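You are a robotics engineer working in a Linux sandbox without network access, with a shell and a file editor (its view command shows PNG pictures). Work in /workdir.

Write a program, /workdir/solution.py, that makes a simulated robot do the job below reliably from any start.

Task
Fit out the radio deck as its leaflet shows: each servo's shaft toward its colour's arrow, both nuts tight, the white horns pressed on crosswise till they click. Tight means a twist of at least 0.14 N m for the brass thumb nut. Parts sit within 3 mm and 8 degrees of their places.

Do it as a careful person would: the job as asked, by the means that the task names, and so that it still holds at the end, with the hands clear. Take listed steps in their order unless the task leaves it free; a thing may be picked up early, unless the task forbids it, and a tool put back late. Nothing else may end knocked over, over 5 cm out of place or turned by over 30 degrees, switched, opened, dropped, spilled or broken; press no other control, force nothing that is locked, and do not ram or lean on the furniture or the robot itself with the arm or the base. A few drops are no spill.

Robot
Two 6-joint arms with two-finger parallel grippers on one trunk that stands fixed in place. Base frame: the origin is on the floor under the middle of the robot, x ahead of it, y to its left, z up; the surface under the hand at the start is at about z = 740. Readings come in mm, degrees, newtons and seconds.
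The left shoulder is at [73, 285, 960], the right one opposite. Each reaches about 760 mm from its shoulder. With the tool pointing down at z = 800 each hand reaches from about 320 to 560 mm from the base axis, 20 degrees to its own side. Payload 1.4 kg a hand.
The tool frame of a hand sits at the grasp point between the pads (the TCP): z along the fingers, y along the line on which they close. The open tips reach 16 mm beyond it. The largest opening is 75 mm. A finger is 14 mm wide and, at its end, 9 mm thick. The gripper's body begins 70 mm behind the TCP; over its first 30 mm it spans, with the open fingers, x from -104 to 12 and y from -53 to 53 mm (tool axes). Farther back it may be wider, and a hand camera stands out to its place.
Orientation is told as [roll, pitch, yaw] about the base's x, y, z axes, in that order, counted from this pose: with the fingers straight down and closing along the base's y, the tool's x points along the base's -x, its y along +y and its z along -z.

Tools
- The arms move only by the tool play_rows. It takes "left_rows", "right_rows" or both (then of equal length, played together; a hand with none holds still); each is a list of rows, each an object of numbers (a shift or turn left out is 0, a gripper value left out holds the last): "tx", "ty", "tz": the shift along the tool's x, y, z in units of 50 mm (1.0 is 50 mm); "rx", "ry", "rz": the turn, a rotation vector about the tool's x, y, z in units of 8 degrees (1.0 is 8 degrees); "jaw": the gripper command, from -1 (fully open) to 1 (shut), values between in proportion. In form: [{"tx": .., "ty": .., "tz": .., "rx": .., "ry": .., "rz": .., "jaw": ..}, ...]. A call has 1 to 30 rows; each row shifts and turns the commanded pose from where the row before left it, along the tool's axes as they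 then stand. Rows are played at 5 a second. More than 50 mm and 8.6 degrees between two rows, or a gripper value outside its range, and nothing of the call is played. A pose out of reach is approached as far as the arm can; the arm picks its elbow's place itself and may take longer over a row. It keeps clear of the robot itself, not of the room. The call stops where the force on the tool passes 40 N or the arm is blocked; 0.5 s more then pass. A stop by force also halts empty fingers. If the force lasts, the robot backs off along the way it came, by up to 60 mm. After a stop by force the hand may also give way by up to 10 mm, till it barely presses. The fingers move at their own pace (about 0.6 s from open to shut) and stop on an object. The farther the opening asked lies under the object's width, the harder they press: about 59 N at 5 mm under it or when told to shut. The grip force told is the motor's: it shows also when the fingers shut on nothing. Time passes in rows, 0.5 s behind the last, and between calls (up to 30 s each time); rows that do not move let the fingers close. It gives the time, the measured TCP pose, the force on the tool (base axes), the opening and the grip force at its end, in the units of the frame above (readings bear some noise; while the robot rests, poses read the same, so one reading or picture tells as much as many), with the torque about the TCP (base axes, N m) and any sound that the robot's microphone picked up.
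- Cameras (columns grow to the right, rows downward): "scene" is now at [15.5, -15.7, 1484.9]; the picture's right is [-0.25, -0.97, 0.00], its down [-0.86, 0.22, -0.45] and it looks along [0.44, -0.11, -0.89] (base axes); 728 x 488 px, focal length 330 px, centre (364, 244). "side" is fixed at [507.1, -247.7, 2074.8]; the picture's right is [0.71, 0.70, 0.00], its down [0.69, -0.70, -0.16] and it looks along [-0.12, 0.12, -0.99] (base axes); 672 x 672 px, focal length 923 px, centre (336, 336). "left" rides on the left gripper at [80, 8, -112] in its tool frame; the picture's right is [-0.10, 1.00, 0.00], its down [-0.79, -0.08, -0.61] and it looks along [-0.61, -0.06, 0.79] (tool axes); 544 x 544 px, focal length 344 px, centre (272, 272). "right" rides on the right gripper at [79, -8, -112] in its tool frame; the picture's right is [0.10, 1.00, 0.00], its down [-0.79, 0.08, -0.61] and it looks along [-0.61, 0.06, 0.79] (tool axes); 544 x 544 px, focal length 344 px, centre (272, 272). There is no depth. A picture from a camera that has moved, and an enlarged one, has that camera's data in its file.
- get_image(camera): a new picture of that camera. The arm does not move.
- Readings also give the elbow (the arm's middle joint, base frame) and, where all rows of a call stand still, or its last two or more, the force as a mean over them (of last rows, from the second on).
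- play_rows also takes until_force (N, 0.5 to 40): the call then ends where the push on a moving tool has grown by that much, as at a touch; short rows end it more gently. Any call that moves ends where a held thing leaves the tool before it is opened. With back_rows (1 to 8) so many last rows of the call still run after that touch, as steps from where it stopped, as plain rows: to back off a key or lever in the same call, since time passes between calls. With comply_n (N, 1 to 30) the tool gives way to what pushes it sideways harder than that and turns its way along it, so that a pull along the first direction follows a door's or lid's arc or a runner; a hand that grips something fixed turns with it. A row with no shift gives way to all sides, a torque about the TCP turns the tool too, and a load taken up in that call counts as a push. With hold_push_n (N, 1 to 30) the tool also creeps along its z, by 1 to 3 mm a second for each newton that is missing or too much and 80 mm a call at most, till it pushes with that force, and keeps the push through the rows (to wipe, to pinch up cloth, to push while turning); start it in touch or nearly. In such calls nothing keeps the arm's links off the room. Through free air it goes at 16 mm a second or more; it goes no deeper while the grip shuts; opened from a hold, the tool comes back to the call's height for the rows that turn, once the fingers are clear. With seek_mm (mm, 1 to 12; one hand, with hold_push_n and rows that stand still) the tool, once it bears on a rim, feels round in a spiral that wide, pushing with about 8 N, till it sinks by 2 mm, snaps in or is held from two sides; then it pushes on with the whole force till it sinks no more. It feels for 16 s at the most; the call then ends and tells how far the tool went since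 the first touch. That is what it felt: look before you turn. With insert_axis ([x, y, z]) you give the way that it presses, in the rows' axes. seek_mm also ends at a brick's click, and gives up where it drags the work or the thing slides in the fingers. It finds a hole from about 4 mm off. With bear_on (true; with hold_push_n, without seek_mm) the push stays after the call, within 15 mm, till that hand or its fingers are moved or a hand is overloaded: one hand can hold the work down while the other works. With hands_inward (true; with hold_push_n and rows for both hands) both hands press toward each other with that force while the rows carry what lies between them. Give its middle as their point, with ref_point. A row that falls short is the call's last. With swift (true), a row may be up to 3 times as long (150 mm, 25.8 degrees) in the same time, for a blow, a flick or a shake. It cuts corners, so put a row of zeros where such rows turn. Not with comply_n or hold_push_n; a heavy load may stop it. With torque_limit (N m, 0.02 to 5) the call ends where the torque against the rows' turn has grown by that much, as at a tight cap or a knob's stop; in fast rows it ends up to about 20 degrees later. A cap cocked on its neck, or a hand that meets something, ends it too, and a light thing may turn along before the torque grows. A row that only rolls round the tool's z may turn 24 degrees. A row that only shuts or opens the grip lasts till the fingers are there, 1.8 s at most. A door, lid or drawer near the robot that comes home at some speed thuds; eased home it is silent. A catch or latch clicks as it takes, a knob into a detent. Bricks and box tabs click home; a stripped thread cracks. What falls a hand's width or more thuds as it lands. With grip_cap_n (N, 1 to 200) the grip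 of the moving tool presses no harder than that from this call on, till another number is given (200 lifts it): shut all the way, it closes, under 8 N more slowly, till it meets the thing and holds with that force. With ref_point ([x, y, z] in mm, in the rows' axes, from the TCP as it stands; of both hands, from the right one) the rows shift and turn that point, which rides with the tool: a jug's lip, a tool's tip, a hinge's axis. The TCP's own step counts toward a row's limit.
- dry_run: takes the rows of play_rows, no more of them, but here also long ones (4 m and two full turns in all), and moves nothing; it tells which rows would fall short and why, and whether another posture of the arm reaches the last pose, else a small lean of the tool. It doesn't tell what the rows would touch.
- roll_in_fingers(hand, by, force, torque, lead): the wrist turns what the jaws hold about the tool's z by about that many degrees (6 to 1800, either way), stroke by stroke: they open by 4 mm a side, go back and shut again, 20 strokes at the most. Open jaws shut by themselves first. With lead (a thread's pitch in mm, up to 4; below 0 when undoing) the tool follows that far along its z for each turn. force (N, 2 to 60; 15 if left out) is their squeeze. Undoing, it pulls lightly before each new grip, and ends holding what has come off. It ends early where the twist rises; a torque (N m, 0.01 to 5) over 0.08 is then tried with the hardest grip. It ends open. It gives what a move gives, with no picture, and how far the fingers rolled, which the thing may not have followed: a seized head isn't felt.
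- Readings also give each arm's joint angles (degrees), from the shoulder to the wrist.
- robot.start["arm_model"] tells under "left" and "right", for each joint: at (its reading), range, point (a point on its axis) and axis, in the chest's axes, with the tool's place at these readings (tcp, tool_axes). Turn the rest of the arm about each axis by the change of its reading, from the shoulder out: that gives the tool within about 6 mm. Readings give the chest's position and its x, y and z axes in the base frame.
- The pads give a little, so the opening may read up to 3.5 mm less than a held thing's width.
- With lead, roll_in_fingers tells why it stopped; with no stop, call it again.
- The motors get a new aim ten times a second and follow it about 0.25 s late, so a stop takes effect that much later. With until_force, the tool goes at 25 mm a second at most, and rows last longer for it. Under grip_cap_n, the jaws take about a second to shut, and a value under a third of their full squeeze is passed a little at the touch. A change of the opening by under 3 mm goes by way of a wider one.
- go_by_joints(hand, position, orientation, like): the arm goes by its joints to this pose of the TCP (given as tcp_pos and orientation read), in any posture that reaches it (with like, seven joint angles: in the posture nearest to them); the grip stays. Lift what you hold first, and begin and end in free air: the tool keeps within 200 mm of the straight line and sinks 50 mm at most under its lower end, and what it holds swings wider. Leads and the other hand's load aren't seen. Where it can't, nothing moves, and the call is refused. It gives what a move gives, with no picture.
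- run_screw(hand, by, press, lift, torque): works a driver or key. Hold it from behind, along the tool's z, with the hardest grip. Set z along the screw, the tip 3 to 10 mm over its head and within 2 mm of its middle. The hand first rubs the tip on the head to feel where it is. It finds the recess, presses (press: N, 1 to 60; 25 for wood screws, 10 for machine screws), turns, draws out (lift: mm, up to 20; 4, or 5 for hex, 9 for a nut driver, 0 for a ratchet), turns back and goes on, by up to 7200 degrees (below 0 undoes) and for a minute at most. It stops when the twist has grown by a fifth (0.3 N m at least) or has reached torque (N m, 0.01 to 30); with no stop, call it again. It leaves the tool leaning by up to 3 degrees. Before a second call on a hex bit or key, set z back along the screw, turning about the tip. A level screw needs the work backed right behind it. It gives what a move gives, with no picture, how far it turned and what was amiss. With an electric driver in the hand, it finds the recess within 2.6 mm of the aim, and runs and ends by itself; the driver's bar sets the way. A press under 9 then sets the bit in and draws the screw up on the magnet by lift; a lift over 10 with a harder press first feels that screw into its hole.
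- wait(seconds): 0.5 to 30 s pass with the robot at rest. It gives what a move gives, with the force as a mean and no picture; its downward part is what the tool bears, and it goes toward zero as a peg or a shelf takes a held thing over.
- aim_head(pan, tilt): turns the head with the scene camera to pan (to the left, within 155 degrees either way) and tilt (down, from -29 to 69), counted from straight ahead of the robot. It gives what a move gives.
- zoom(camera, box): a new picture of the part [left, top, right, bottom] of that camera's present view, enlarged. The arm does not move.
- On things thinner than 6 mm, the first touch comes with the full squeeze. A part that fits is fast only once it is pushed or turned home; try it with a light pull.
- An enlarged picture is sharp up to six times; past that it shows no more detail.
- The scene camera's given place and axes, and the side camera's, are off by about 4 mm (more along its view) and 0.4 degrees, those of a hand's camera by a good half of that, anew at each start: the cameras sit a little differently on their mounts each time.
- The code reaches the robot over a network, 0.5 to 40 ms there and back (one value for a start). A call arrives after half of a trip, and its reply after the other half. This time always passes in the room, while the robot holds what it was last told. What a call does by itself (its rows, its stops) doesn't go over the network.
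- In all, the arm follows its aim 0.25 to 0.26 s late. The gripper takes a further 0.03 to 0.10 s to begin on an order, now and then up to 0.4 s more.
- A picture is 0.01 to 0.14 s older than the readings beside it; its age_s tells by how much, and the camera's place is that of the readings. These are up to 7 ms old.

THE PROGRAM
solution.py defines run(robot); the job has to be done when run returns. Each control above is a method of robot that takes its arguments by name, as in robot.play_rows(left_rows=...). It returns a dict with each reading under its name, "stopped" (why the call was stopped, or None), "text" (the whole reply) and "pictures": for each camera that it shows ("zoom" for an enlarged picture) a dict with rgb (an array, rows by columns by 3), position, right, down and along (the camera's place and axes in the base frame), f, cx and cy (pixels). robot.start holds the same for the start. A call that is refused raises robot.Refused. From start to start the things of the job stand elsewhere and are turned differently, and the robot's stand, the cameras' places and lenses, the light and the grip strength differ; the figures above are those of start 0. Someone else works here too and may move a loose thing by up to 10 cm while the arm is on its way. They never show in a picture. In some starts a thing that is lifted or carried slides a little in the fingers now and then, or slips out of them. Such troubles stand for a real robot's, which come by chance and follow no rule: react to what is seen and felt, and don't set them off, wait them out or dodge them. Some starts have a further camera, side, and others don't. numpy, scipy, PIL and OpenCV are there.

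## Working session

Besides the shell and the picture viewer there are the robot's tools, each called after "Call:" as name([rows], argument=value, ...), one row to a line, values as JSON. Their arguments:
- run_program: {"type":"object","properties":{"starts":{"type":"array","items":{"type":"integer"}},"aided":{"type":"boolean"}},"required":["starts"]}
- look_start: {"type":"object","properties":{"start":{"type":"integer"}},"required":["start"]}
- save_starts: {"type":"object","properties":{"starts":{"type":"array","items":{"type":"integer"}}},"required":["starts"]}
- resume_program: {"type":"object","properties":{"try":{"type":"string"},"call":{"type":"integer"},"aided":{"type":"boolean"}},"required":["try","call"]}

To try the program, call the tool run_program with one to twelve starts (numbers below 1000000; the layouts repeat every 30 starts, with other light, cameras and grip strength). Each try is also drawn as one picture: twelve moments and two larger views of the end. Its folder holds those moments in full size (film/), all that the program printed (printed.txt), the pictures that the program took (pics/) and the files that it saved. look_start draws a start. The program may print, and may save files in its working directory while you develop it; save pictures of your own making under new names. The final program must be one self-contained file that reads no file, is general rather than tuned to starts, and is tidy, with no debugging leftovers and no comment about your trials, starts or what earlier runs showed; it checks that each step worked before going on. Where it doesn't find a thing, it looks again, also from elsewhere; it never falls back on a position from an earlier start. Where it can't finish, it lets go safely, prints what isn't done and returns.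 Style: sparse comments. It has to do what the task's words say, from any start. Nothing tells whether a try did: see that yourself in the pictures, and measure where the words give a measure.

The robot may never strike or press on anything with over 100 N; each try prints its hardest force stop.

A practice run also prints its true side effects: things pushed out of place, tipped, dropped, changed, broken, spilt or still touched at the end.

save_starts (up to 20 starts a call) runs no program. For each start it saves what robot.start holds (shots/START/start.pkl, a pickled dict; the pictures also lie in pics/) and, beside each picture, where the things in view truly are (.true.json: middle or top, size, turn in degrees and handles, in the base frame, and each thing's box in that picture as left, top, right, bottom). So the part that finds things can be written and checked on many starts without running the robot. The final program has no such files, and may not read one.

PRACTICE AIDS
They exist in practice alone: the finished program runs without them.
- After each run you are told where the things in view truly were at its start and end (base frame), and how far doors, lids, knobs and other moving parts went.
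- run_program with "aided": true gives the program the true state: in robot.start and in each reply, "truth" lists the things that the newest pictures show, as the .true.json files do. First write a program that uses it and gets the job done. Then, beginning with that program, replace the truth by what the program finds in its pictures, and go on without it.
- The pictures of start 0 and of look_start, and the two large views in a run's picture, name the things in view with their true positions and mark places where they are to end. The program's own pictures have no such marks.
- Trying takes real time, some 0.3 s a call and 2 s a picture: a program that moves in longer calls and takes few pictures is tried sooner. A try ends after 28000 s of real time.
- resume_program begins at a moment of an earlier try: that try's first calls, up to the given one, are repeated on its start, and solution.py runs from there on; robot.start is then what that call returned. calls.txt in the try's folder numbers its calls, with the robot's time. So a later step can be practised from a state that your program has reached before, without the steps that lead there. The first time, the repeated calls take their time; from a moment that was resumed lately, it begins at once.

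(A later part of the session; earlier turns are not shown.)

```bash
cd /workdir; cat src/j_hands.py; cat dev/dbg.py dev/go.py
```

```text
# ---------------------------------------------------------------- taking and bringing

class Hands(Eyes):
    def approach(self, arm, part, T, opening):
        """Brings the hand to just over its pose T at a part, and gives that pose put right by two looks."""
        planned, middle, rise = part.pose, part.kind.shape[0].middle, part.kind.height(part.pose) + 8
        bearable = max(12, self.strain(arm, T, opening, self.obstacles(part, *self.riders(part))))

        def at(pose):
            return flat(*apply(pose, middle), yaw_of(pose @ inv(planned))) @ shifted(T, -apply(planned, middle))

        self.travel(arm, raised(T, rise + 12), opening)
        near = [other for other in self.loose() if other is not part and norm(other.middle - part.middle) < other.kind.radius + 55]
        first = self.see_part(arm, part, planned, 20, near)
        if self.strain(arm, at(part.pose), opening, self.obstacles(part), slack=4) > bearable:
            raise Trouble(f"there is less room at the {part.kind.name} than it seemed")
        arm.nudge(raised(at(first), rise), 6)
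        seen = self.see_part(arm, part, first, 7)
        if norm(seen[:2, 3] - first[:2, 3]) > 4:
            raise Trouble(f"the {part.kind.name} has moved")
        arm.nudge(raised(at(seen), 6), 6)
        return at(seen)

    def take(self, part, arm, grasp, opening):
        self.learn(arm)
        self.failed.append(part.pose @ grasp.entry)
        T = self.approach(arm, part, part.pose @ grasp.entry, opening)
        if arm.lower(raised(T, -4 * grasp.grazing)) > 5 + 4 * grasp.grazing:
            raise Trouble(f"the fingers do not get down beside the {part.kind.name}")
        print('  at', offset(inv(T) @ arm.pose))
        arm.grip(0, grip_cap_n=20 if grasp.grazing else 200)
        if not grasp.width - 4 < arm.width < grasp.span + 2:
            raise Trouble(f"the fingers did not close on the {part.kind.name}")
        arm.part, arm.held, arm.grasp = part, inv(grasp.tool), grasp
        arm.follow(between(arm.pose, raised(T, 20), 7))
        self.see_held(arm, guesses=[] if grasp.plain else [inv(grasp.entry)])
        self.failed.pop()
        print('  held', arm.width, offset(grasp.tool @ arm.held))

    @staticmethod
    def let_go(arm, play=6):
        arm.relax()
        arm.grip(arm.width + 1.5 + play)
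        arm.part, T = None, arm.pose
        backward = abs(T[2, 1]) > 0.25 or tilt_of(T @ arm.held) > 12
        arm.follow(between(T, shifted(T, -25 * (T[:3, 2] if backward else -Z)), 9))

    def set_down(self, arm, pose, blind=False):
        part, obstacles = arm.part, self.obstacles(arm.part)

        def tool():
            T = pose @ inv(arm.held)
            return T if self.strain(arm, T, arm.width + 8, obstacles, slack=2) < 12 else pose @ arm.grasp.tool

        self.travel(arm, raised(tool(), 16))
        if not blind:
            self.see_held(arm)
        T = tool()
        arm.nudge(raised(T, 7), 5)
        arm.lower(raised(T, -10 if part.kind.foot(pose) < TABLE + 4 else -1.5), 8.5)
        now = arm.pose @ arm.held
        part.pose = part.kind.laid(part.kind.settled(now[:3, :3]), np.r_[apply(now, part.kind.shape[0].middle)[:2], TABLE])
        if tilt_of(now) > 12:
            self.forget(part)
        self.let_go(arm, 10)

    def align(self, arm, goal):
        """Brings the held part to a goal given in the deck's frame; gives the deck's pose as seen from there."""
        for attempt in range(4):
            arm.part.pose = arm.pose @ arm.held
            view = arm.look(around(self.deck @ goal, [(0, 0, -5), (0, 0, 25)], 45))
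            self.see_held(arm, view)
            D = self.see_deck(arm, view, 4.0)
            miss = offset(inv(D @ goal) @ arm.part.pose)
            print('  miss', miss)
            if norm(miss[:2]) < 1.6 and norm(miss[3:]) < 1.5 or attempt == 3:
                return D
            T = D @ goal @ inv(arm.held)
            arm.nudge(T)
            arm.settle(T, 0.8, 2)

    @staticmethod
    def enter(arm, T, rim, deep):
        """Lowers the tool toward T till it is that deep under the rim; gives False if it lands on the rim."""
        for _ in range(30):
            height, aside = arm.pose[2, 3] - T[2, 3], norm(arm.pose[:2, 3] - T[:2, 3])
            print('    enter', offset(inv(T @ arm.held) @ arm.pose @ arm.held), arm.aim[:3, 3] - arm.read[:3, 3])
            arm.check_hold()
            if height < rim - deep or arm.clicked:
                return True
            if arm.lead > (9 if height < rim + 2.5 else 12):
                break
            wait = aside > 0.8 and rim + 0.8 < height < rim + 3.5
            arm.creep(T, 0.0 if wait else (1.2 if height < rim + 5 else 2.0) + max(0, 1.5 - arm.lead), 13)
        return False

    def insert(self, arm, goal, rim, deep):
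        """Sets the held part into its place, trying a little to each side; gives the place as seen."""
        self.travel(arm, raised(self.deck @ goal @ inv(arm.held), rim + 8))
        arm.clicked = False
        for attempt in range(12):
            if attempt % 2 == 0:
                seat = self.align(arm, raised(goal, rim + 4)) @ goal
            radius = 0.7 * np.sqrt(max(0, attempt - 1))
            T = shifted(seat @ inv(arm.held), (radius * np.cos(2.4 * attempt), radius * np.sin(2.4 * attempt), 0))
            if self.enter(arm, T, rim, deep):
                return seat
            arm.move(raised(T, rim + 7), mm=4)
        raise Trouble(f"the {arm.part.kind.name} does not go in")

    @staticmethod
    def press(arm, seat, most, till=lambda height: height < 0.7):
        """Pushes the held part on down the way it has entered, with a lead of so many mm at most; gives its height."""
        height = lambda: (arm.pose @ arm.held)[2, 3] - seat[2, 3]
        if not till(height()):
            arm.play(between(arm.aim, raised(arm.read, -height() - 1), 3))
        while arm.lead < most and arm.push < 20 and height() > -3 and not till(height()) and arm.play([raised(arm.aim, -2.5)]):
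            print('    press', offset(inv(seat) @ arm.pose @ arm.held), arm.lead, arm.push)
            if norm((arm.pose @ arm.held - seat)[:2, 3]) > 3.8:
                raise Trouble(f"the {arm.part.kind.name} has slid off its place")
        return height()

    def snap(self, arm, seat):
        """Presses a horn till it clicks: as it is held, and if it binds in that hold, with the shut fingertips."""
        if self.press(arm, seat, 20, lambda height: arm.clicked) < 3.5 and not arm.clicked:
            arm.part.pose = seat
            self.let_go(arm)
            if not arm.clicked:
                T = fingertips(apply(seat, 9.5 * Z), arm.pose[:3, :3])
                arm.grip(0)
                arm.nudge(raised(T, 6), 6)
                arm.lower(raised(T, -10), 25)
        if not arm.clicked:
            raise Trouble("the horn does not click")

    def see_fitted(self, arm, place, height=0.0):
        """Gives how the part lies from its place, by what one picture shows of both."""
        part, goal = place.part, place.pose
        view = arm.look(around(self.deck @ goal, place.kind.corners, 35))
        seat = self.see_deck(arm, view, 4.0) @ goal
        guess = raised(seat, height)
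        sigma = (0.4, 0.4, 3, 1, 1, 1) if place.kind is NUT else (1.5, 1.5, 1.5, 1.5, 1.5, 3)
        pose, found, _ = sight(view, place.kind.shape, guess, sigma, 3.5,
                               self.screens(view, part) + [(DECK[1:2], inv(view.pose) @ seat @ inv(goal))])
        print('  fitted', place.name, found, offset(inv(seat) @ pose))
        return (offset(inv(seat) @ pose) if found > (0.45 if place.kind is NUT else 0.6) else None), seat

# ======== debugging wrappers
import os,pickle,sys,time,traceback,builtins
np.set_printoptions(precision=1,suppress=True,linewidth=200)
os.makedirs('dbg',exist_ok=True); LOG=open('log.txt','w',buffering=1); CALLS=[0]
def log(*a): builtins.print(CALLS[0],*a,file=LOG)
def say(*a): builtins.print(*a); log(*a)
print=log
LOOKS=open('looks.pkl','wb'); DUMP=open('sights.pkl','wb')
SHAPES={'deck':DECK,'holder':HOLDER,'palm':PALM,'f-1':FINGERS[-1],'f1':FINGERS[1],**{k.name:k.shape for k in KINDS}}
def shape_name(s): return next((n for n,x in SHAPES.items() if x[0] is s[0]),'?')
def dbg_draw(view,shape,T,found,screens=()):
    if not hasattr(view,'im'): view.im=view.rgb[:,:,::-1].copy(); view.k=0
    P,n,t=outline(view,shape,T,view.screens+list(screens),spacing=5)
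    for u,v in view.pixels(apply(T,P)): cv2.circle(view.im,(int(round(u)),int(round(v))),0,(255,0,255),-1)
    view.k+=1; cv2.putText(view.im,'%.2f'%found,(500,14*view.k),0,0.45,(0,0,255),1)
    cv2.imwrite('dbg/%03d.jpg'%getattr(view,'call',0),view.im,[1,92])
_sight=sight
def sight(view,shape,guess,sigma,reach,screens=(),*a,**k):
    T,found,H=_sight(view,shape,guess,sigma,reach,screens,*a,**k)
    pickle.dump((getattr(view,'call',0),view.pose,view.f,view.centre,[(shape_name(a),b) for a,b in view.screens],shape_name(shape),guess,sigma,reach,[(shape_name(a),b) for a,b in screens],a,k,T,found),DUMP); DUMP.flush()
    dbg_draw(view,shape,inv(view.pose)@T,found,screens); log('  sight',shape_name(shape),'%.2f'%found,offset(inv(guess)@T))
    return T,found,H
_look=Arm.look
def look(self,*a,**k):
    v=_look(self,*a,**k); v.call=CALLS[0]; pickle.dump((v.call,self.hand,self.q,self.mount,self.errors),LOOKS); LOOKS.flush(); cv2.imwrite('dbg/%03d.jpg'%v.call,v.rgb[:,:,::-1],[1,92]); cv2.imwrite('dbg/r%03d.png'%v.call,v.rgb[:,:,::-1]); return v
Arm.look=look
MOVES=open('moves.txt','w',buffering=1); _play=Arm.play
def play(self,aims,*a,**k):
    r=_play(self,aims,*a,**k); builtins.print(CALLS[0],self.hand[0],len(aims),self.pose[:3,3],'aim-read',self.aim[:3,3]-self.read[:3,3],offset(inv(self.read)@self.aim)[3:],'Fz',self.push,'Tz',self.twist,'w',self.width,file=MOVES); return r
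Arm.play=play
SKIP=('time_s','left_','right_','chest','head pan','right joints','left joints')
class Spy:
    def __init__(s,robot): s.r=robot; s.start=robot.start; s.Refused=robot.Refused
    def __getattr__(s,name):
        def call(**k):
            if time.time()-T0>CUTOFF: raise KeyboardInterrupt('cut off')
            CALLS[0]+=1; r=getattr(s.r,name)(**k)
            if name not in('zoom','get_image'):
                h='left' if 'left_rows' in k or k.get('hand')=='left' else 'right'
                extra=[l for l in r['text'].split('\n') if not l.startswith(SKIP)]
                opts={a:(len(b) if a.endswith('rows') and isinstance(b,list) else b) for a,b in k.items()}
                if extra or len(opts)>1 or VERBOSE: log('   ',name,opts,r.get(h+'_tcp_pos'),r.get(h+'_orientation'),'F',r.get(h+'_ft_force'),'T',r.get(h+'_wrist_torque'),'w',r.get(h+'_grip_width'),r.get(h+'_gripper_force'),*extra)
            return r
        return call
VERBOSE=False; T0=time.time(); CUTOFF=4300
def _known(B):
    k={'robot':B.robot}; k.update({'kind%d'%i:x for i,x in enumerate(KINDS)})
    k.update({'cls'+n:c for n,c in globals().items() if isinstance(c,type) and c.__module__==Arm.__module__}); return k
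def save(B,extra=None):
    ids={id(v):k for k,v in _known(B).items()}
    class P(pickle.Pickler):
        def persistent_id(s,o): return ids.get(id(o))
    P(open('state_%d.pkl'%CALLS[0],'wb')).dump((B,CALLS[0],extra)); log('=== saved')
def restore(robot,path):
    class F: pass
    f=F(); f.robot=Spy(robot); k=_known(f)
    class U(pickle.Unpickler):
        def persistent_load(s,i): return k[i]
    B,CALLS[0],extra=U(open(path,'rb')).load(); return B
_run=run
def run(robot):
    t=time.time()
    try: _run(Spy(robot))
    except KeyboardInterrupt: say("Stopped: CUT OFF")
    except Exception: say(traceback.format_exc()[-700:])
    L=open('log.txt').read().split('\n')
    builtins.print('t',int(time.time()-t),'|'.join(l for l in L if 'TROUBLE' in l or 'Stopped' in l or 'done' in l or 'fitted out' in l)[-330:].replace('TROUBLE the ',''))
```

```bash
cd /workdir; cat src/i_find.py
```

```text
# ---------------------------------------------------------------- finding things

def sight(view, shape, guess, sigma, reach, screens=(), axes=np.eye(3), spin=None):
    """Finds a shape within reach (mm) of a pose in the room, and with spin (degrees) also turned that far."""
    T0 = inv(view.pose) @ guess
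    if spin is None:
        fits = [fit_edges(view, shape, T0, sigma, reach, screens, axes=axes)]
    else:
        fits = [fit_edges(view, shape, T, sigma, max(1.5, reach / 8), screens, axes=axes)
                for T in search(view, shape, T0, reach, spin, axes)]
    T, found, H = max(fits, key=lambda fit: fit[1])
    return view.pose @ T, found, H


def sight_resting(view, kind, guess, reach, spin, screens, rise=3.0, sway=0.7):
    """Finds a part that rests on something, and so mostly slides about and turns."""
    sway = max(sway, 2.5 * (tilt_of(guess) > 7))
    T, found, _ = sight(view, kind.shape, guess, (3, 3, rise, sway, sway, 5), reach, screens, guess[:3, :3].T, spin)
    return kind.levelled(T), found


def moved(shape, T):
    return [Solid(apply(T, solid.points), solid.colour, solid.mark) for solid in shape]


def covered(view, screens, margin):
    """The pixels behind these shapes, or within margin (px) of them."""
    mask = np.zeros(view.rgb.shape[:2], np.uint8)
    for shape, T in screens:
        for solid in shape:
            P = apply(T, solid.points)
            if P[:, 2].max() > 20:
                P = apply(T, wire(solid, 20))
                cv2.fillConvexPoly(mask, cv2.convexHull(view.pixels(P[P[:, 2] > 15]).astype(np.int32)), 1)
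    return cv2.dilate(mask, np.ones((2 * margin + 1,) * 2)) > 0


def colour_masks(view, table=None):
    """How much each pixel has of which colour, judged against the grey table; table: where that is."""
    L = np.log(view.smooth ** 2 / 255 + 8)
    light = L.mean(-1)
    if table is None:
        table = np.ptp(L, axis=-1) <= np.median(np.ptp(L, axis=-1))
    grey = np.median(L[table], axis=0)
    r, g, b = np.moveaxis(L - grey, -1, 0)
    warm, sunny = r - g, g - b
    pale = np.hypot(warm, sunny) < 0.25
    plain = np.where(table & pale & (light > grey.mean() - 0.5), light, grey.mean())
    above_usual = light - cv2.medianBlur((plain * 40).astype(np.uint8), 51) / 40
    narrow = cv2.morphologyEx(np.maximum(light, light - above_usual), cv2.MORPH_TOPHAT, np.ones((27, 27)))
    return {"red": (warm > 0.5) & (np.abs(sunny) < 0.5 * warm), "green": (warm < -0.35) & (sunny > 0),
            "blue": (sunny < -0.35) & (warm < 0.1), "yellow": (sunny > 0.55) & (np.abs(warm) < 0.5 * sunny),
            "brown": (sunny > 0.2) & (warm > 0.5 * sunny), "black": pale & (above_usual < -0.55),
            "dim": pale & (above_usual < -0.2), "white": pale * np.clip(narrow / 0.2 - 0.2, 0, 1.5)}


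def blobs(mask, size, least, most):
    """The middles of patches about size pixels across, the fullest first."""
    share = cv2.GaussianBlur(mask.astype(np.float32), (0, 0), size / 3)
    peaks = (share >= cv2.dilate(share, np.ones((int(size * 0.7) | 1,) * 2))) & (share > least)
    v, u = np.nonzero(peaks)
    return np.c_[u, v][np.argsort(-share[v, u])[:most]]


def facing(P, yaw, lean, distance):
    """A pose of the hand whose camera sees P, that far ahead of the fingers."""
    R = turn((0, 0, 1), yaw) @ turn((0, 1, 0), -lean) @ DOWN
    return frame(P - R @ (50 - 0.27 * distance, 0, distance), R)


def around(T, points, margin):
    return np.vstack([apply(T, points) + (x, y, 0) for x in (-margin, margin) for y in (-margin, margin)])


def in_sight(view, points, screens=()):
    """The share of these points that the picture shows."""
    P = apply(inv(view.pose), points)
    seen = view.inside(view.pixels(P), 3) & (P[:, 2] > 0)
    for shape, T in (*view.screens, *screens):
        seen &= ~hidden(P, shape, T, 1.0)
    return seen.mean()


def scale_at(view, z):
    """Pixels per mm at that height, in the upper half of the picture."""
    return view.f / (view.pose[2, 3] - z) * 0.9


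PATCH = flat(BED_X, -BED_Y, DECK_TOP)
DECK_FACE = moved([DECK[2], DECK[1], *DECK[3:10]], inv(PATCH))


def find_deck(view):
    """Starts from the blue patch, and allows for an arm that is still some degrees off."""
    mask = colour_masks(view)["blue"] & ~covered(view, view.screens, 2)
    for uv in blobs(mask, 22 * scale_at(view, TABLE + DECK_TOP), 0.4, 4):
        for T in search(view, DECK_FACE, inv(view.pose) @ frame(view.ground(uv, TABLE + DECK_TOP)), 10, 180, keep=2):
            D, found, H = sight(view, DECK, view.pose @ T @ inv(PATCH), (10, 10, 12, 3, 3, 5), 12)
            if found > 0.8 and in_sight(view, apply(D, wire(DECK[1]))) > 0.5 and tilt_of(D) < 12:
                return D, H
    return None, None


FIRST_LOOKOUTS = [flat(x, y, z) @ frame(R=turn((0, 1, 0), -lean) @ DOWN) for x, y, z, lean in (
    (330, -180, 1000, 0), (400, -200, 1000, 15), (260, -100, 1000, 0), (300, -270, 1000, 0), (380, -50, 1020, 20))]
SIDES = ((0, 5), (55, 0), (20, 30), (-55, 0), (-20, -12))


class Eyes(Bench):
    def screens(self, view, *without):
        """What may hide other things in this picture."""
        camera = inv(view.pose)
        return [(part.kind.shape, camera @ part.pose) for part in self.parts
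                if part not in without and norm(part.pose[:3, 3] - view.pose[:3, 3]) < 330]

    def bare_deck(self):
        """The deck without the marks that its parts cover."""
        bodies = [(part.kind.bulk[0], inv(part.pose) @ self.deck) for part in self.parts if part.fitted]
        return [solid for solid in DECK if not (solid.mark and any(body.gap(apply(T, solid.middle)) < 2 for body, T in bodies))]

    def see_deck_with_parts(self, view, reach, spin):
        fitted = [part for part in self.parts if part.fitted]
        shape = self.bare_deck() + [solid for part in fitted for solid in moved(part.kind.shape, inv(self.deck) @ part.pose)]
        return sight(view, shape, self.deck, (9, 9, 6, 2, 2, 3), reach, self.screens(view, *fitted), spin=spin)

    def see_deck(self, arm, view, reach=6.0):
        sigma = np.array([1, 1, 0.7, 0.25, 0.25, 0.3]) * reach
        fit = sight(view, self.bare_deck(), self.deck, sigma, reach, self.screens(view))
        if fit[1] < 0.7:
            fit = max(fit, self.see_deck_with_parts(view, 3 * reach, reach), key=lambda fit: fit[1])
        D, found, H = fit
        self.deck_lost = found < 0.6
        if self.deck_lost:
            raise Trouble("the deck is not where it was")
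        arm.sightings.append((arm.q, inv(view.pose) @ D, H, None))
        if reach < 5 and found > 0.7 and abs(yaw_of(inv(self.deck) @ D)) > 1.8:
            self.move_deck(D)
        return D

    def move_deck(self, D):
        D = flat(*D[:2, 3], TABLE, yaw_of(D))
        for part in self.parts:
            part.pose = D @ inv(self.deck) @ part.pose if part.fitted else part.pose
        self.deck, self.deck_lost = D, False

    def relocate_deck(self):
        for side, (reach, spin) in zip(SIDES, [(12, 4)] + [(110, 45)] * 4):
            if self.deck_lost and self.go_and_face(self.arms[0], apply(self.deck, (0, 0, DECK_TOP)), *side, (220, 300)):
                D, found, _ = self.see_deck_with_parts(self.arms[0].look(), reach, spin)
                if found > 0.7:
                    self.move_deck(D)

    def see_part(self, arm, part, guess, reach, company=()):
        """Gives the part's pose as seen, and moves it there along with its company."""
        kind = part.kind
        view = arm.look(np.vstack([around(one.pose, one.kind.corners, reach) for one in (part, *company)]))
        pose, found = sight_resting(view, kind, guess, reach, min(reach, kind.period / 2), self.screens(view, part))
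        if found < 0.7:
            self.forget(part)
            raise Trouble(f"the {kind.name} is not where it was")
        shift = pose[:3, 3] - part.pose[:3, 3]
        part.pose = raised(pose, kind.foot(part.pose) - kind.foot(pose))
        for other in company:
            T, screens = shifted(other.pose, shift * (0.5, 0.5, 1)), self.screens(view, other)
            if in_sight(view, apply(T, other.kind.wire), screens) > 0.75:
                T, found = sight_resting(view, other.kind, T, reach, 10, screens)
                if found < 0.45:
                    self.forget(other)
                    raise Trouble(f"the {other.kind.name} is not where it was")
                if found > 0.75:
                    other.pose = raised(T, other.kind.foot(other.pose) - other.kind.foot(T))
        return pose

    def see_held(self, arm, view=None, guesses=()):
        """Between the pads a part mostly slides and swings in their plane."""
        arm.check_hold()
        part, axes = arm.part, arm.held[:3, :3].T[:, [2, 0, 1]]
        loose, tight = (2, 2, 0.6, 2, 1, 2), (0.7, 0.7, 0.1, 0.3, 0.1, 1.0)
        found = 0
        if view is not None:
            pose, found, _ = sight(view, part.kind.shape, arm.pose @ arm.held, tight, 3, axes=axes)
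        if found < 0.75:
            view = arm.look(around(arm.pose @ arm.held, part.kind.corners, 8))
            for spin, held in itertools.product((None, 25), (arm.held, *guesses)):
                if found < 0.85:
                    T, share, _ = sight(view, part.kind.shape, arm.pose @ held, loose, 12 if spin else 3, axes=axes, spin=spin)
                    if share > found + 0.03:
                        pose, found = T, share
        if found < 0.55:
            raise Trouble(f"the {part.kind.name} is not in the fingers as it was")
        arm.held, part.pose = inv(arm.pose) @ pose, pose

    def go_and_face(self, arm, P, twist=0, lean=5, distances=(150, 220, 300)):
        """Brings the hand's camera to where it sees P, as near to the given side as there is room."""
        obstacles = self.obstacles()
        bearing = np.degrees(np.arctan2(*(P - BASE[arm.hand])[1::-1]))
        for distance, more, share in itertools.product(distances, (0, 15, 30, -15), (1, 0.4)):
            T = facing(P, bearing + twist * share, lean + more, distance)
            if T[2, 3] > CRUISE - 20 and self.strain(arm, T, 75, obstacles) < 1:
                self.travel(arm, T, 75)
                return True
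        return False

    def spot_deck(self, arm):
        view = arm.look()
        D, H = find_deck(view)
        if D is not None:
            arm.sightings.append((arm.q, inv(view.pose) @ D, H, None))
            self.deck = calibrate(arm, D if self.deck is None else self.deck, arm is self.arms[0])
        return D is not None

    def locate_deck(self):
        arm = self.arms[0]
        for T in [None] + FIRST_LOOKOUTS:
            if T is not None:
                self.travel(arm, T, 75)
            if self.spot_deck(arm):
                self.room = flat(*self.deck[:2, 3] + (195, 95), TABLE)
                return
        raise Trouble("the deck was not found")

    def learn(self, arm):
        """Looks at the deck from several sides, to learn how far the arm lies from its readings."""
        if arm.mounted and len(arm.sightings) >= 3:
            return
        for side in SIDES:
            if self.go_and_face(arm, apply(self.deck, (0, 0, DECK_TOP)), *side):
                arm.mounted = arm.mounted or arm.find_mount()
                try:
                    self.see_deck(arm, arm.look(), 16 if len(arm.sightings) < 2 else 8)
                    self.deck = calibrate(arm, self.deck, arm is self.arms[0] and not self.parts)
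                except Trouble:
                    self.spot_deck(arm)
        if len(arm.sightings) < 2:
            raise Trouble(f"the {arm.hand} hand's camera does not find the deck")

    def locate_holder(self):
        """The horn holder tells where the walls and the other fittings are."""
        arm = self.arms[0]
        for side, y in zip(SIDES * 2, itertools.cycle((0, -70, 70))):
            if not self.go_and_face(arm, self.deck[:3, 3] + (200, y, 0), *side, (220, 300)):
                continue
            view = arm.look()
            mask = colour_masks(view)["brown"] & ~covered(view, view.screens, 3)
            mask &= covered(view, [([block(130, 400, 0, 12)], inv(view.pose) @ flat(*self.deck[:3, 3] + (220, -10, 0)))], 0)
            for uv in blobs(mask, 130 * scale_at(view, TABLE), 0.08, 2):
                guess = flat(*view.ground(uv, TABLE + 12)[:2], TABLE)
                T, found, H = sight(view, HOLDER, guess, (5, 5, 2, 0.5, 0.5, 1.5), 60, spin=0)
                if found > 0.7 and in_sight(view, apply(T, wire(HOLDER[1]))) > 0.95:
                    seen = inv(view.pose) @ T
                    arm.sightings.append((arm.q, seen, H, flat(*T[:2, 3], TABLE)))
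                    self.deck = calibrate(arm, self.deck, True)
                    self.room = flat(*(arm.pose @ arm.mount @ seen)[:2, 3], TABLE)
                    return
        raise Trouble("the horn holder was not found")

    def forget(self, part):
        self.parts.remove(part)
        self.lost = part

    def missing(self):
        return [kind for kind in KINDS if sum(part.kind is kind for part in self.parts) < kind.count]

    def footings(self, P, margin):
        """The heights at which a thing near P may lie."""
        heights = {TABLE}
        for solid, T in self.things():
            if solid.gap(np.r_[apply(inv(T), P)[:2], solid.middle[2]]) < margin and np.ptp(solid.points[:, :2], axis=0).min() > 14:
                heights.add(apply(T, solid.points)[:, 2].max())
        return sorted(heights)

    def identify(self, arm, kind, whole, uv, thorough):
        """Looks closely whether there is such a part at this place in the picture, and on which side it lies."""
        P, reach = whole.ground(uv, TABLE + 12), kind.patch[2]
        view = arm.look(around(frame(P), [(0, 0, 0)], kind.radius + reach), 90)
        screens, obstacles, heights = self.screens(view), self.obstacles(), self.footings(P, 30 if thorough else 15)
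        if kind.count > 1 and STRAP in self.missing():
            heights.append(TABLE + STRAP.height(frame()))

        def judge(guess, z, reach, spin, **freedom):
            T, found = sight_resting(view, kind, guess, reach, spin, screens, **freedom)
            middle, eye = apply(T, kind.shape[0].middle), apply(inv(T), view.pose[:3, 3])
            found -= abs(kind.foot(T) - z) / 100 + 0.1 * (z != self.footings(middle, 0)[-1]) + 0.08 * (eye[2] < 60)
            found -= 0.05 * (tilt_of(T) > 12)
            if self.lost and self.lost.kind is kind:  # on its side it may look alike both ways round
                found += 0.1 * T[:2, 2] @ self.lost.pose[:2, 2]
            T = raised(T, z - kind.foot(T))
            found -= max(0, -obstacles.gap(apply(raised(T, 1), kind.wire)).min()) / 25
            return found * (in_sight(view, apply(T, kind.corners), screens) > 0.7), T, z

        def trials(R, spin):
            return [judge(kind.laid(R, np.r_[whole.ground(uv, z + 0.7 * kind.height(frame(R=R)))[:2], z]), z, reach, spin, rise=1.5)
                    for z in heights]

        best = lambda: max(tried, key=lambda trial: trial[0])
        tried = trials(np.eye(3), kind.period / 2)
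        doubtful = kind.radius < 20 or best()[0] < 0.8
        for R, yaw in itertools.product(kind.rests[1:], range(0, 360, 90)):
            if doubtful and (0 if thorough else 0.55) < best()[0] < 0.9:
                tried += trials(turn(Z, yaw) @ R, 45)
        if thorough and 0.45 < best()[0] < 0.85:
            tried.append(judge(*best()[1:], 8, None, rise=8, sway=20))
        worth, T, _ = best()
        if worth > 0.72:
            self.parts.append(Part(kind, T))
        return worth > 0.72

    def scan(self, arm, thorough):
        """Adds the missing parts that the hand's camera shows."""
        view = arm.look()
        camera, pixels = inv(view.pose), np.indices(view.size).T
        ground = view.ground(pixels, TABLE + 8)[..., :2] - self.room[:2, 3]
        free = ((ground > WORK_AREA[0]) & (ground < WORK_AREA[1])).all(-1) & ~covered(view, view.screens, 4)
        table = free & ~covered(view, [(DECK, camera @ self.deck)], 3)
        if table.mean() < 0.01:
            return
        masks = colour_masks(view, table)
        for kind in self.missing():
            colour, size = kind.patch[0], kind.patch[1] * scale_at(view, TABLE)
            untried, failures, mask = (free if thorough else table).copy(), 0, masks[colour]
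            if thorough and kind is RECEIVER:  # its label may lie out of sight
                mask = mask + masks["dim"] * ~covered(view, [([solid], camera @ T) for solid, T in self.things()], 8)
            while kind in self.missing() and failures < 2 + 2 * thorough:
                known = [(part.kind.bulk, camera @ part.pose) for part in self.parts
                         if any(solid.colour == colour for solid in part.kind.shape)]
                known.append(([solid for solid in DECK if solid.colour == colour], camera @ self.deck))
                spots = blobs(mask * (untried & ~covered(view, known, 4)), size, 0.1, 1)
                if not len(spots):
                    break
                if in_sight(view, around(frame(view.ground(spots[0], TABLE + 15)), [(0, 0, 0)], kind.patch[1] / 3)) > 0.7:
                    failures += not self.identify(arm, kind, view, spots[0], thorough)
                untried &= norm(pixels - spots[0]) > 0.7 * size

    def survey(self):
        """Looks over the table, from more and more sides, till no part is missing."""
        arm = self.arms[0]
        spots = [self.room[:3, 3] + (x, y, 0) for x, y in ((-260, -220), (-90, -220), (-90, 20), (-90, 170), (-260, 100))]
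        if self.lost:
            last = np.r_[self.lost.middle[:2], TABLE]
            spots = [last] + sorted(spots, key=lambda P: norm(P - last))
        for side in SIDES[:4]:
            for P in spots:
                if self.missing() and self.go_and_face(arm, P, *side, (190, 260, 330)):
                    self.scan(arm, side != SIDES[0] or self.lost is not None)
```

```bash
cd /workdir; python dev/wr.py 031 | cut -c1-220; grep -n "== strokes" runs/031_start128/log.txt; cat dev/wr.py
```

```text
start122 | | 0.18 0.17 0.22 0.37 @2.2 | (0.13 0.09 0.10 0.08 @1.3) 0.22 0.26 0.29 0.32 @1.9 | -0.01 0.12 0.04 0.46 @2.4
start125 | | 0.00 0.08 0.17 0.32 @1.7 | 0.23 0.21 0.42 @2.3 | 0.18 0.30 0.27 0.37 @2.7
start128 | | 0.28 0.23 0.23 0.39 @2.7 | (0.05 0.14 0.19 0.24 @1.9) (0.03 0.11 0.17 0.17 @1.7) (0.01 0.10 0.26 0.20 @1.6) (-0.02 0.08 0.18 0.13 @1.5) (0.09 0.10 0.12 0.09 @1.2) 0.23 0.28 0.30 0.32 @1.9 | 0.16 0.24 0.23 0.
start130 | | 0.15 0.30 0.30 0.32 @2.8 | 0.29 0.45 @3.3 | 0.37 @1.9
start132 | | 0.17 0.27 0.26 0.37 @1.8 | 0.28 0.21 0.21 0.32 @1.7 | 0.28 0.39 @2.4
start134 | | 0.27 0.24 0.31 @2.3 | (0.17 0.16 0.13 0.13 @1.4) 0.10 0.28 0.21 0.45 @2.6 | 0.19 0.31 @2.3
start137 | | | 0.27 0.30 0.14 0.33 @1.9 | (0.14 0.18 0.28 0.15 @1.2) 0.41 @2.3 | 0.31 @2.1
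start138 | | 0.11 0.07 0.26 0.45 @2.5 | (0.13 0.16 0.14 0.16 @1.9) 0.27 0.58 @2.5 | 0.20 0.20 0.42 @2.4
start142 | | 0.32 @2.1 | 0.15 0.25 0.41 @2.6 | 0.39 @2.2
start145 | | 0.20 0.35 @2.1 | 0.14 0.13 0.19 0.40 @1.8 | 0.34 @2.2
start146 | | 0.25 0.31 @2.3 | 0.32 @1.6 | 0.27 0.27 0.38 @2.2
start148 | | 0.27 0.31 @2.4 | (0.16 0.20 0.21 0.21 @2.0) 0.17 0.25 0.29 0.42 @3.0 | 0.46 @2.2
256:310 == strokes right 32 180.0
352:470 == strokes right 33 180.0
444:615 == strokes right 32 180.0
565:769 == strokes right 32 180.0
import sys,re,glob,numpy as np
for f in sorted(glob.glob(f'/workdir/runs/{sys.argv[1]}_start*/log.txt')):
    out=[]; seq=[]
    for l in open(f):
        if '== strokes' in l: out.append('|')
        m=re.match(r"(\d+) +wrench (\S+) \[([^\]]*)\]",l)
        if m: seq.append('%.2f'%float(m[2])); lead=float(m[3].split()[5])
        if ' stroke ' in l and seq: out.append(('%s' if 'True True' in l else '(%s)')%(' '.join(seq[-4:])+' @%.1f'%lead)); seq=[]
    print(f.split('/')[-2][4:],*out)
```

```bash
cd /workdir; awk '$1>=465 && $1<=600' runs/031_start128/moves.txt | cut -c1-150; ls runs/031_start128
```

```text
465 r 2 [ 278.9 -204.   836.6] aim-read [ 0.3  0.7 -3.4] [-0.1 -0.1  0.1] Fz -0.6 Tz -0.02 w 20.2
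466 r 24 [ 280.1 -201.5  836.1] aim-read [ 0.8  0.5 -3.1] [-0.5  0.1  0.5] Fz -4.3 Tz 0.09 w 19.8
467 r 1 [ 279.6 -201.7  836.2] aim-read [ 0.5  0.2 -1.2] [-0.1  0.1  0.1] Fz -5.6 Tz 0.03 w 19.8
468 r 1 [ 278.3 -202.1  836.5] aim-read [ 1.8  0.5 -1.6] [-0.5 -0.1  0.1] Fz -2.1 Tz -0.01 w 33.9
469 r 3 [ 277.8 -202.5  866. ] aim-read [ 0.6  0.4 -4.5] [-0.2  0.1 -0. ] Fz -1.1 Tz 0.02 w 33.9
470 r 1 [ 278.1 -202.5  865.9] aim-read [ 0.3  0.4 -4.4] [-0.2  0.1 -0.1] Fz 0.3 Tz 0.0 w 33.9
472 r 38 [ 282.8 -202.4  863.8] aim-read [-1.2 -0.2 -5.6] [-0.3  0.1  0.1] Fz 0.9 Tz 0.01 w 33.9
473 r 1 [ 282.6 -202.6  863.7] aim-read [-1.  -0.  -5.5] [-0.3  0.1 -0. ] Fz 0.4 Tz -0.04 w 33.9
475 r 6 [ 280.1 -202.7  839.2] aim-read [-0.  -0.2 -7. ] [-0.5  0.1  0.1] Fz 1.3 Tz -0.01 w 33.9
476 r 1 [ 279.1 -203.8  835.1] aim-read [ 1.6  0.8 -4.7] [0.2 0.5 0.3] Fz 0.4 Tz 0.0 w 33.9
477 r 1 [ 280.1 -203.3  835.6] aim-read [ 1.8  0.8 -4.4] [0.5 0.6 0.4] Fz 0.4 Tz -0.01 w 33.9
478 r 1 [ 281.8 -202.4  836.3] aim-read [ 0.7  0.2 -4.3] [-0.   0.5  0.4] Fz -0.8 Tz 0.0 w 33.9
479 r 1 [ 280.4 -203.2  836.3] aim-read [ 2.   1.  -4.4] [0.4 0.4 0.4] Fz -0.3 Tz 0.02 w 20.1
481 r 32 [ 280.2 -203.6  836.2] aim-read [0.9 0.7 0.1] [-0.5  0.2  0.7] Fz -2.8 Tz 0.08 w 20.0
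482 r 1 [ 279.6 -204.3  836.1] aim-read [0.6 0.6 0. ] [-0.2  0.1  0.1] Fz -5.9 Tz 0.04 w 20.0
483 r 1 [ 280.1 -204.1  837.4] aim-read [ 0.2  0.4 -1.3] [-0.4 -0.1  0. ] Fz -2.0 Tz 0.01 w 34.1
485 r 26 [ 281.6 -200.9  847. ] aim-read [-0.5 -1.9 -4.3] [-0.2  0.2 -0. ] Fz 0.5 Tz 0.0 w 34.1
486 r 1 [ 281.2 -201.4  846.7] aim-read [-0.1 -1.5 -4. ] [-0.2  0.3 -0.2] Fz -0.8 Tz -0.03 w 34.1
488 r 3 [ 280.8 -202.9  838.3] aim-read [ 0.2 -1.9 -5.6] [-0.2  0.5 -0. ] Fz 0.9 Tz -0.02 w 34.1
489 r 1 [ 281.5 -202.5  836.4] aim-read [-0.3 -2.5 -5.2] [-0.2  0.5  0.1] Fz 0.9 Tz -0.03 w 34.1
490 r 1 [ 281.3 -203.7  835.8] aim-read [-0.3 -1.8 -5. ] [-0.   0.6  0.2] Fz 0.1 Tz -0.04 w 34.1
491 r 1 [ 280.8 -203.8  834.7] aim-read [ 0.2 -1.7 -3.9] [-0.1  0.5  0.2] Fz 0.2 Tz -0.04 w 20.8
493 r 32 [ 280.2 -204.1  834.8] aim-read [1.  0.8 0.6] [-0.7  0.1  0.3] Fz -6.7 Tz 0.06 w 20.8
494 r 1 [ 279.  -203.4  834.8] aim-read [ 1.1 -0.6  0. ] [-0.2  0.1  0.1] Fz -5.5 Tz 0.05 w 20.8
495 r 1 [ 279.8 -204.   836.7] aim-read [ 0.4 -0.1 -2.1] [-0.5  0.2 -0. ] Fz -2.4 Tz 0.0 w 33.8
497 r 26 [ 281.9 -201.9  847.7] aim-read [-0.8 -1.4 -5.9] [-0.2  0.3 -0.2] Fz -0.2 Tz -0.06 w 33.8
498 r 1 [ 281.7 -201.7  847.7] aim-read [-0.6 -1.6 -5.9] [-0.2  0.3 -0.2] Fz 0.0 Tz 0.0 w 33.8
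500 r 3 [ 279.8 -203.7  836.7] aim-read [ 0.7 -1.  -6.5] [-0.2  0.4  0.1] Fz 0.5 Tz 0.01 w 33.8
501 r 1 [ 281.  -203.7  835.3] aim-read [ 0.3 -0.8 -6. ] [-0.2  0.5  0.1] Fz 0.9 Tz -0.06 w 33.8
502 r 1 [ 280.5 -203.1  834.2] aim-read [ 0.8 -1.3 -4.9] [-0.2  0.4  0.1] Fz 0.3 Tz -0.01 w 20.7
504 r 32 [ 280.4 -204.7  834.4] aim-read [0.8 1.5 0.5] [-0.5  0.3  0.4] Fz -3.9 Tz 0.06 w 20.1
505 r 1 [ 279.5 -205.   834.2] aim-read [0.9 0.3 0.1] [-0.2  0.1  0.2] Fz -6.9 Tz 0.03 w 20.1
506 r 1 [ 280.6 -205.3  836.1] aim-read [-0.2  0.5 -1.9] [-0.3  0.1  0.1] Fz -1.9 Tz -0.02 w 34.0
508 r 26 [ 281.1 -202.9  847.6] aim-read [ 0.1 -0.3 -6.4] [-0.2  0.3 -0.1] Fz 0.2 Tz -0.07 w 34.0
509 r 1 [ 280.9 -202.7  847.6] aim-read [ 0.2 -0.5 -6.4] [-0.2  0.3 -0.1] Fz -0.6 Tz -0.01 w 34.0
511 r 3 [ 280.2 -203.5  836.9] aim-read [ 0.9 -0.5 -7.6] [-0.3  0.5 -0.1] Fz 1.2 Tz -0.02 w 34.0
512 r 1 [ 281.  -203.6  835.8] aim-read [ 0.6 -0.4 -7.8] [-0.2  0.6 -0.2] Fz 0.4 Tz -0.05 w 34.0
513 r 1 [ 281.1 -203.   834.7] aim-read [ 0.5 -0.9 -7.5] [-0.   0.5  0.1] Fz 0.9 Tz -0.05 w 34.0
514 r 1 [ 280.9 -203.3  834.4] aim-read [ 0.7 -0.6 -7.2] [-0.   0.5 -0. ] Fz 1.6 Tz 0.06 w 20.6
516 r 32 [ 279.5 -203.5  834.1] aim-read [ 1.5 -0.1  0.3] [-0.6  0.1  0.2] Fz -9.0 Tz 0.1 w 20.4
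517 r 1 [ 279.1 -203.   834.1] aim-read [ 0.4 -0.4  0. ] [-0.  -0.  -0.1] Fz -7.5 Tz 0.12 w 20.4
518 r 1 [ 279.9 -203.5  837.9] aim-read [-0.4  0.  -4. ] [-0.5  0.2 -0.1] Fz -1.0 Tz -0.03 w 33.6
520 r 26 [ 281.7 -203.1  847.5] aim-read [-0.6 -0.5 -6.7] [-0.2  0.4 -0.3] Fz 0.0 Tz -0.02 w 33.6
521 r 1 [ 281.7 -203.2  847.5] aim-read [-0.6 -0.4 -6.7] [-0.2  0.3 -0.3] Fz 0.4 Tz 0.04 w 33.6
523 r 3 [ 280.  -203.7  837.1] aim-read [ 0.4 -0.6 -8.6] [-0.3  0.3 -0.2] Fz 0.8 Tz 0.03 w 33.6
524 r 1 [ 280.2 -204.2  835.1] aim-read [ 0.8 -0.4 -8.3] [-0.3  0.4 -0.3] Fz 0.1 Tz 0.02 w 33.6
525 r 1 [ 280.3 -203.3  834.2] aim-read [ 1.2 -1.1 -7.9] [-0.3  0.5 -0.2] Fz -1.0 Tz 0.03 w 33.6
526 r 1 [ 280.7 -204.1  832.7] aim-read [ 0.8 -0.4 -6.4] [-0.2  0.5 -0.1] Fz -0.2 Tz -0.02 w 20.8
528 r 32 [ 278.9 -204.   833.4] aim-read [2.1 0.  0.6] [-0.6 -0.   0.3] Fz -9.0 Tz 0.03 w 20.0
529 r 1 [ 278.5 -204.2  833.3] aim-read [0.4 0.2 0. ] [-0.1  0.1  0.1] Fz -7.3 Tz 0.03 w 20.0
530 r 1 [ 274.4 -206.   837.8] aim-read [ 4.6  1.9 -4.7] [-0.8  0.1 -0. ] Fz -1.7 Tz -0.02 w 34.2
532 r 26 [ 281.5 -203.3  847.2] aim-read [-0.4 -0.7 -6.9] [-0.2  0.3 -0.4] Fz 1.5 Tz -0.05 w 34.2
533 r 1 [ 280.8 -203.5  847.1] aim-read [ 0.3 -0.5 -6.8] [-0.2  0.3 -0.1] Fz -0.3 Tz -0.01 w 34.2
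535 r 3 [ 280.4 -203.9  834.9] aim-read [ 0.3  0.1 -7. ] [-0.3  0.4 -0.1] Fz 0.6 Tz -0.05 w 34.2
536 r 1 [ 280.1 -203.6  834.8] aim-read [ 0.6  0.2 -7.7] [-0.2  0.5 -0.1] Fz 0.0 Tz 0.01 w 34.2
537 r 1 [ 280.1 -203.6  834.8] aim-read [ 0.8  0.5 -8.4] [-0.2  0.6 -0.2] Fz 0.6 Tz 0.01 w 34.2
538 r 1 [ 280.6 -203.1  833.7] aim-read [ 0.5  0.2 -8. ] [-0.3  0.6 -0.1] Fz 0.8 Tz 0.04 w 34.2
539 r 1 [ 280.4 -203.6  833.1] aim-read [ 0.6  0.7 -7.5] [ 0.   0.5 -0.1] Fz -0.3 Tz -0.02 w 20.3
541 r 32 [ 278.2 -202.5  833.4] aim-read [ 2.1 -0.7 -0. ] [-0.7 -0.1  0.5] Fz -6.1 Tz 0.08 w 20.4
542 r 1 [ 277.4 -202.3  833.2] aim-read [ 0.8 -0.2  0.1] [-0.1  0.   0.1] Fz -9.2 Tz 0.09 w 20.4
543 r 1 [ 276.4 -202.7  837.1] aim-read [ 1.8  0.2 -3.9] [-0.5  0.2  0.1] Fz -1.4 Tz 0.0 w 34.0
545 r 26 [ 279.4 -202.5  847.9] aim-read [ 0.9 -0.6 -8.2] [-0.1  0.2 -0.3] Fz 0.2 Tz -0.02 w 34.0
546 r 1 [ 279.4 -202.9  847.7] aim-read [ 1.  -0.3 -8.1] [ 0.   0.3 -0.4] Fz 0.5 Tz -0.03 w 34.0
548 r 3 [ 280.1 -203.   836.5] aim-read [  0.3  -0.1 -10.2] [-0.2  0.6 -0.4] Fz 0.3 Tz 0.02 w 34.0
549 r 1 [ 279.1 -202.7  834.3] aim-read [  0.9  -0.3 -10. ] [ 0.   0.7 -0. ] Fz 0.2 Tz 0.03 w 34.0
550 r 1 [ 278.6 -203.2  832.2] aim-read [ 1.5  0.1 -8.5] [-0.1  0.7  0.1] Fz 0.6 Tz 0.0 w 34.0
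551 r 1 [ 278.7 -203.1  832.3] aim-read [ 1.9  0.2 -8. ] [-0.1  0.7  0.3] Fz -0.2 Tz 0.0 w 34.0
552 r 1 [ 279.2 -202.8  832.4] aim-read [ 1.3  0.  -8.1] [-0.2  0.4 -0.2] Fz 0.1 Tz 0.01 w 20.4
556 r 120 [ 275.5 -202.2  833.1] aim-read [ 3.8 -0.5 -0.2] [-0.9  0.1  0.6] Fz -7.5 Tz 0.08 w 20.2
557 r 1 [ 275.2 -202.3  833.2] aim-read [ 0.3  0.  -0.1] [-0.  -0.3 -0.2] Fz -11.7 Tz 0.06 w 20.2
558 r 1 [ 270.1 -203.1  835.4] aim-read [ 5.4  0.9 -2.8] [-1.2  0.1 -0.1] Fz -2.1 Tz 0.01 w 34.3
560 r 26 [ 278.1 -202.1  847.7] aim-read [ 1.3 -0.6 -8.5] [0.  0.3 0.1] Fz 0.4 Tz 0.05 w 34.3
561 r 1 [ 278.  -202.6  847.7] aim-read [ 1.4 -0.1 -8.5] [0.  0.4 0. ] Fz -0.2 Tz 0.0 w 34.3
563 r 3 [ 276.4 -200.6  833.6] aim-read [ 2.1 -1.  -8.2] [-0.4  0.5  0.2] Fz 0.8 Tz 0.02 w 34.3
564 r 1 [ 275.8 -201.3  833.3] aim-read [ 3.2 -0.7 -8.4] [-0.4  0.5  0.3] Fz 0.4 Tz 0.0 w 34.3
565 r 1 [ 275.3 -202.   832.3] aim-read [ 4.6 -0.1 -7.8] [-0.3  0.6 -0. ] Fz -0.2 Tz 0.0 w 34.3
566 r 1 [ 276.2 -202.4  831.9] aim-read [ 4.8  0.6 -7.2] [-0.1  0.7 -0.4] Fz 1.4 Tz 0.01 w 34.3
567 r 1 [ 277.  -201.5  831.3] aim-read [ 4.  -0.3 -6.6] [0.  0.6 0. ] Fz 0.0 Tz 0.0 w 20.6
571 r 120 [ 273.5 -201.4  832.9] aim-read [ 3.7 -0.1 -0.4] [-0.7 -0.3  0.5] Fz -6.9 Tz 0.06 w 19.9
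572 r 1 [ 272.7 -201.1  833.2] aim-read [ 0.8 -0.2 -0.3] [-0.2  0.   0. ] Fz -12.5 Tz -0.04 w 19.9
573 r 1 [ 269.4 -201.5  838.7] aim-read [ 4.   0.3 -5.7] [ 0.   0.1 -0. ] Fz -0.8 Tz 0.02 w 33.8
575 r 26 [ 274.2 -202.   848.5] aim-read [ 3.   0.7 -9.7] [-0.2  0.4 -0.3] Fz 0.0 Tz -0.03 w 33.8
576 r 1 [ 274.3 -202.1  848.5] aim-read [ 3.   0.7 -9.7] [-0.2  0.4 -0.2] Fz -0.1 Tz -0.01 w 33.8
578 r 4 [ 274.6 -199.7  833.5] aim-read [ 3.5  0.1 -9.7] [-0.2  0.6  0.1] Fz 0.3 Tz -0.02 w 33.8
579 r 1 [ 274.5 -200.2  833.2] aim-read [  3.9   0.3 -10. ] [-0.2  0.7  0.1] Fz 1.3 Tz -0.03 w 33.8
580 r 1 [ 274.4 -200.1  833. ] aim-read [ 3.9  0.2 -9.9] [-0.1  0.6  0.1] Fz 2.0 Tz 0.02 w 20.4
584 r 120 [ 271.4 -199.6  835. ] aim-read [ 3.7 -0.5 -2.7] [-0.5 -0.3  1.6] Fz -13.1 Tz 0.11 w 20.0
585 r 1 [ 270.1 -199.7  834.7] aim-read [1.3 0.1 0.3] [ 0.1 -0.1 -0.1] Fz -12.4 Tz 0.04 w 20.0
586 r 1 [ 264.9 -202.2  840.7] aim-read [ 6.6  2.4 -5.9] [-0.5 -0.2 -0.1] Fz -1.7 Tz 0.0 w 34.0
588 r 26 [ 271.7 -201.2  848.6] aim-read [  3.4   1.1 -10. ] [-0.2  0.3 -0.1] Fz 0.6 Tz 0.0 w 34.0
589 r 1 [ 271.3 -201.1  848.5] aim-read [ 3.8  1.  -9.9] [-0.2  0.4 -0. ] Fz 0.2 Tz 0.01 w 34.0
591 r 4 [ 271.9 -199.8  834. ] aim-read [  4.2   1.3 -11. ] [-0.2  0.7  0.1] Fz -0.7 Tz 0.0 w 34.0
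592 r 1 [ 272.3 -199.6  833. ] aim-read [  4.1   1.3 -11.3] [-0.1  0.9  0.1] Fz -0.1 Tz 0.0 w 34.0
593 r 1 [ 272.4 -199.6  832. ] aim-read [  3.9   1.4 -10.9] [-0.1  0.6  0.2] Fz -0.4 Tz 0.02 w 34.0
594 r 1 [ 272.3 -199.4  831.8] aim-read [  4.    1.2 -10.7] [-0.1  0.7  0.4] Fz 0.5 Tz -0.03 w 20.7
595 r 120 [ 266.1 -195.9  833.5] aim-read [0. 0. 0.] [0. 0. 0.] Fz 0.5 Tz 0.05 w 19.8
596 r 1 [ 266.  -196.   833.6] aim-read [ 0.1  0.1 -0.1] [ 0.  -0.1 -0. ] Fz -0.1 Tz 0.02 w 19.8
597 r 1 [ 266.2 -196.2  833.6] aim-read [-0.1  0.3 -0.1] [0. 0. 0.] Fz 0.2 Tz -0.02 w 33.8
598 r 5 [ 273.  -198.4  837.8] aim-read [-0.9 -1.   0.2] [-0.3 -0.2 -0.5] Fz -0.1 Tz -0.05 w 33.8
599 r 1 [ 272.9 -198.5  837.8] aim-read [-0.8 -0.9  0.2] [-0.3 -0.2 -0.5] Fz 0.2 Tz 0.01 w 33.8
calls.txt
dbg
film
film.png
log.txt
looks.pkl
moves.txt
pics
printed.txt
sights.pkl
solution.py
```

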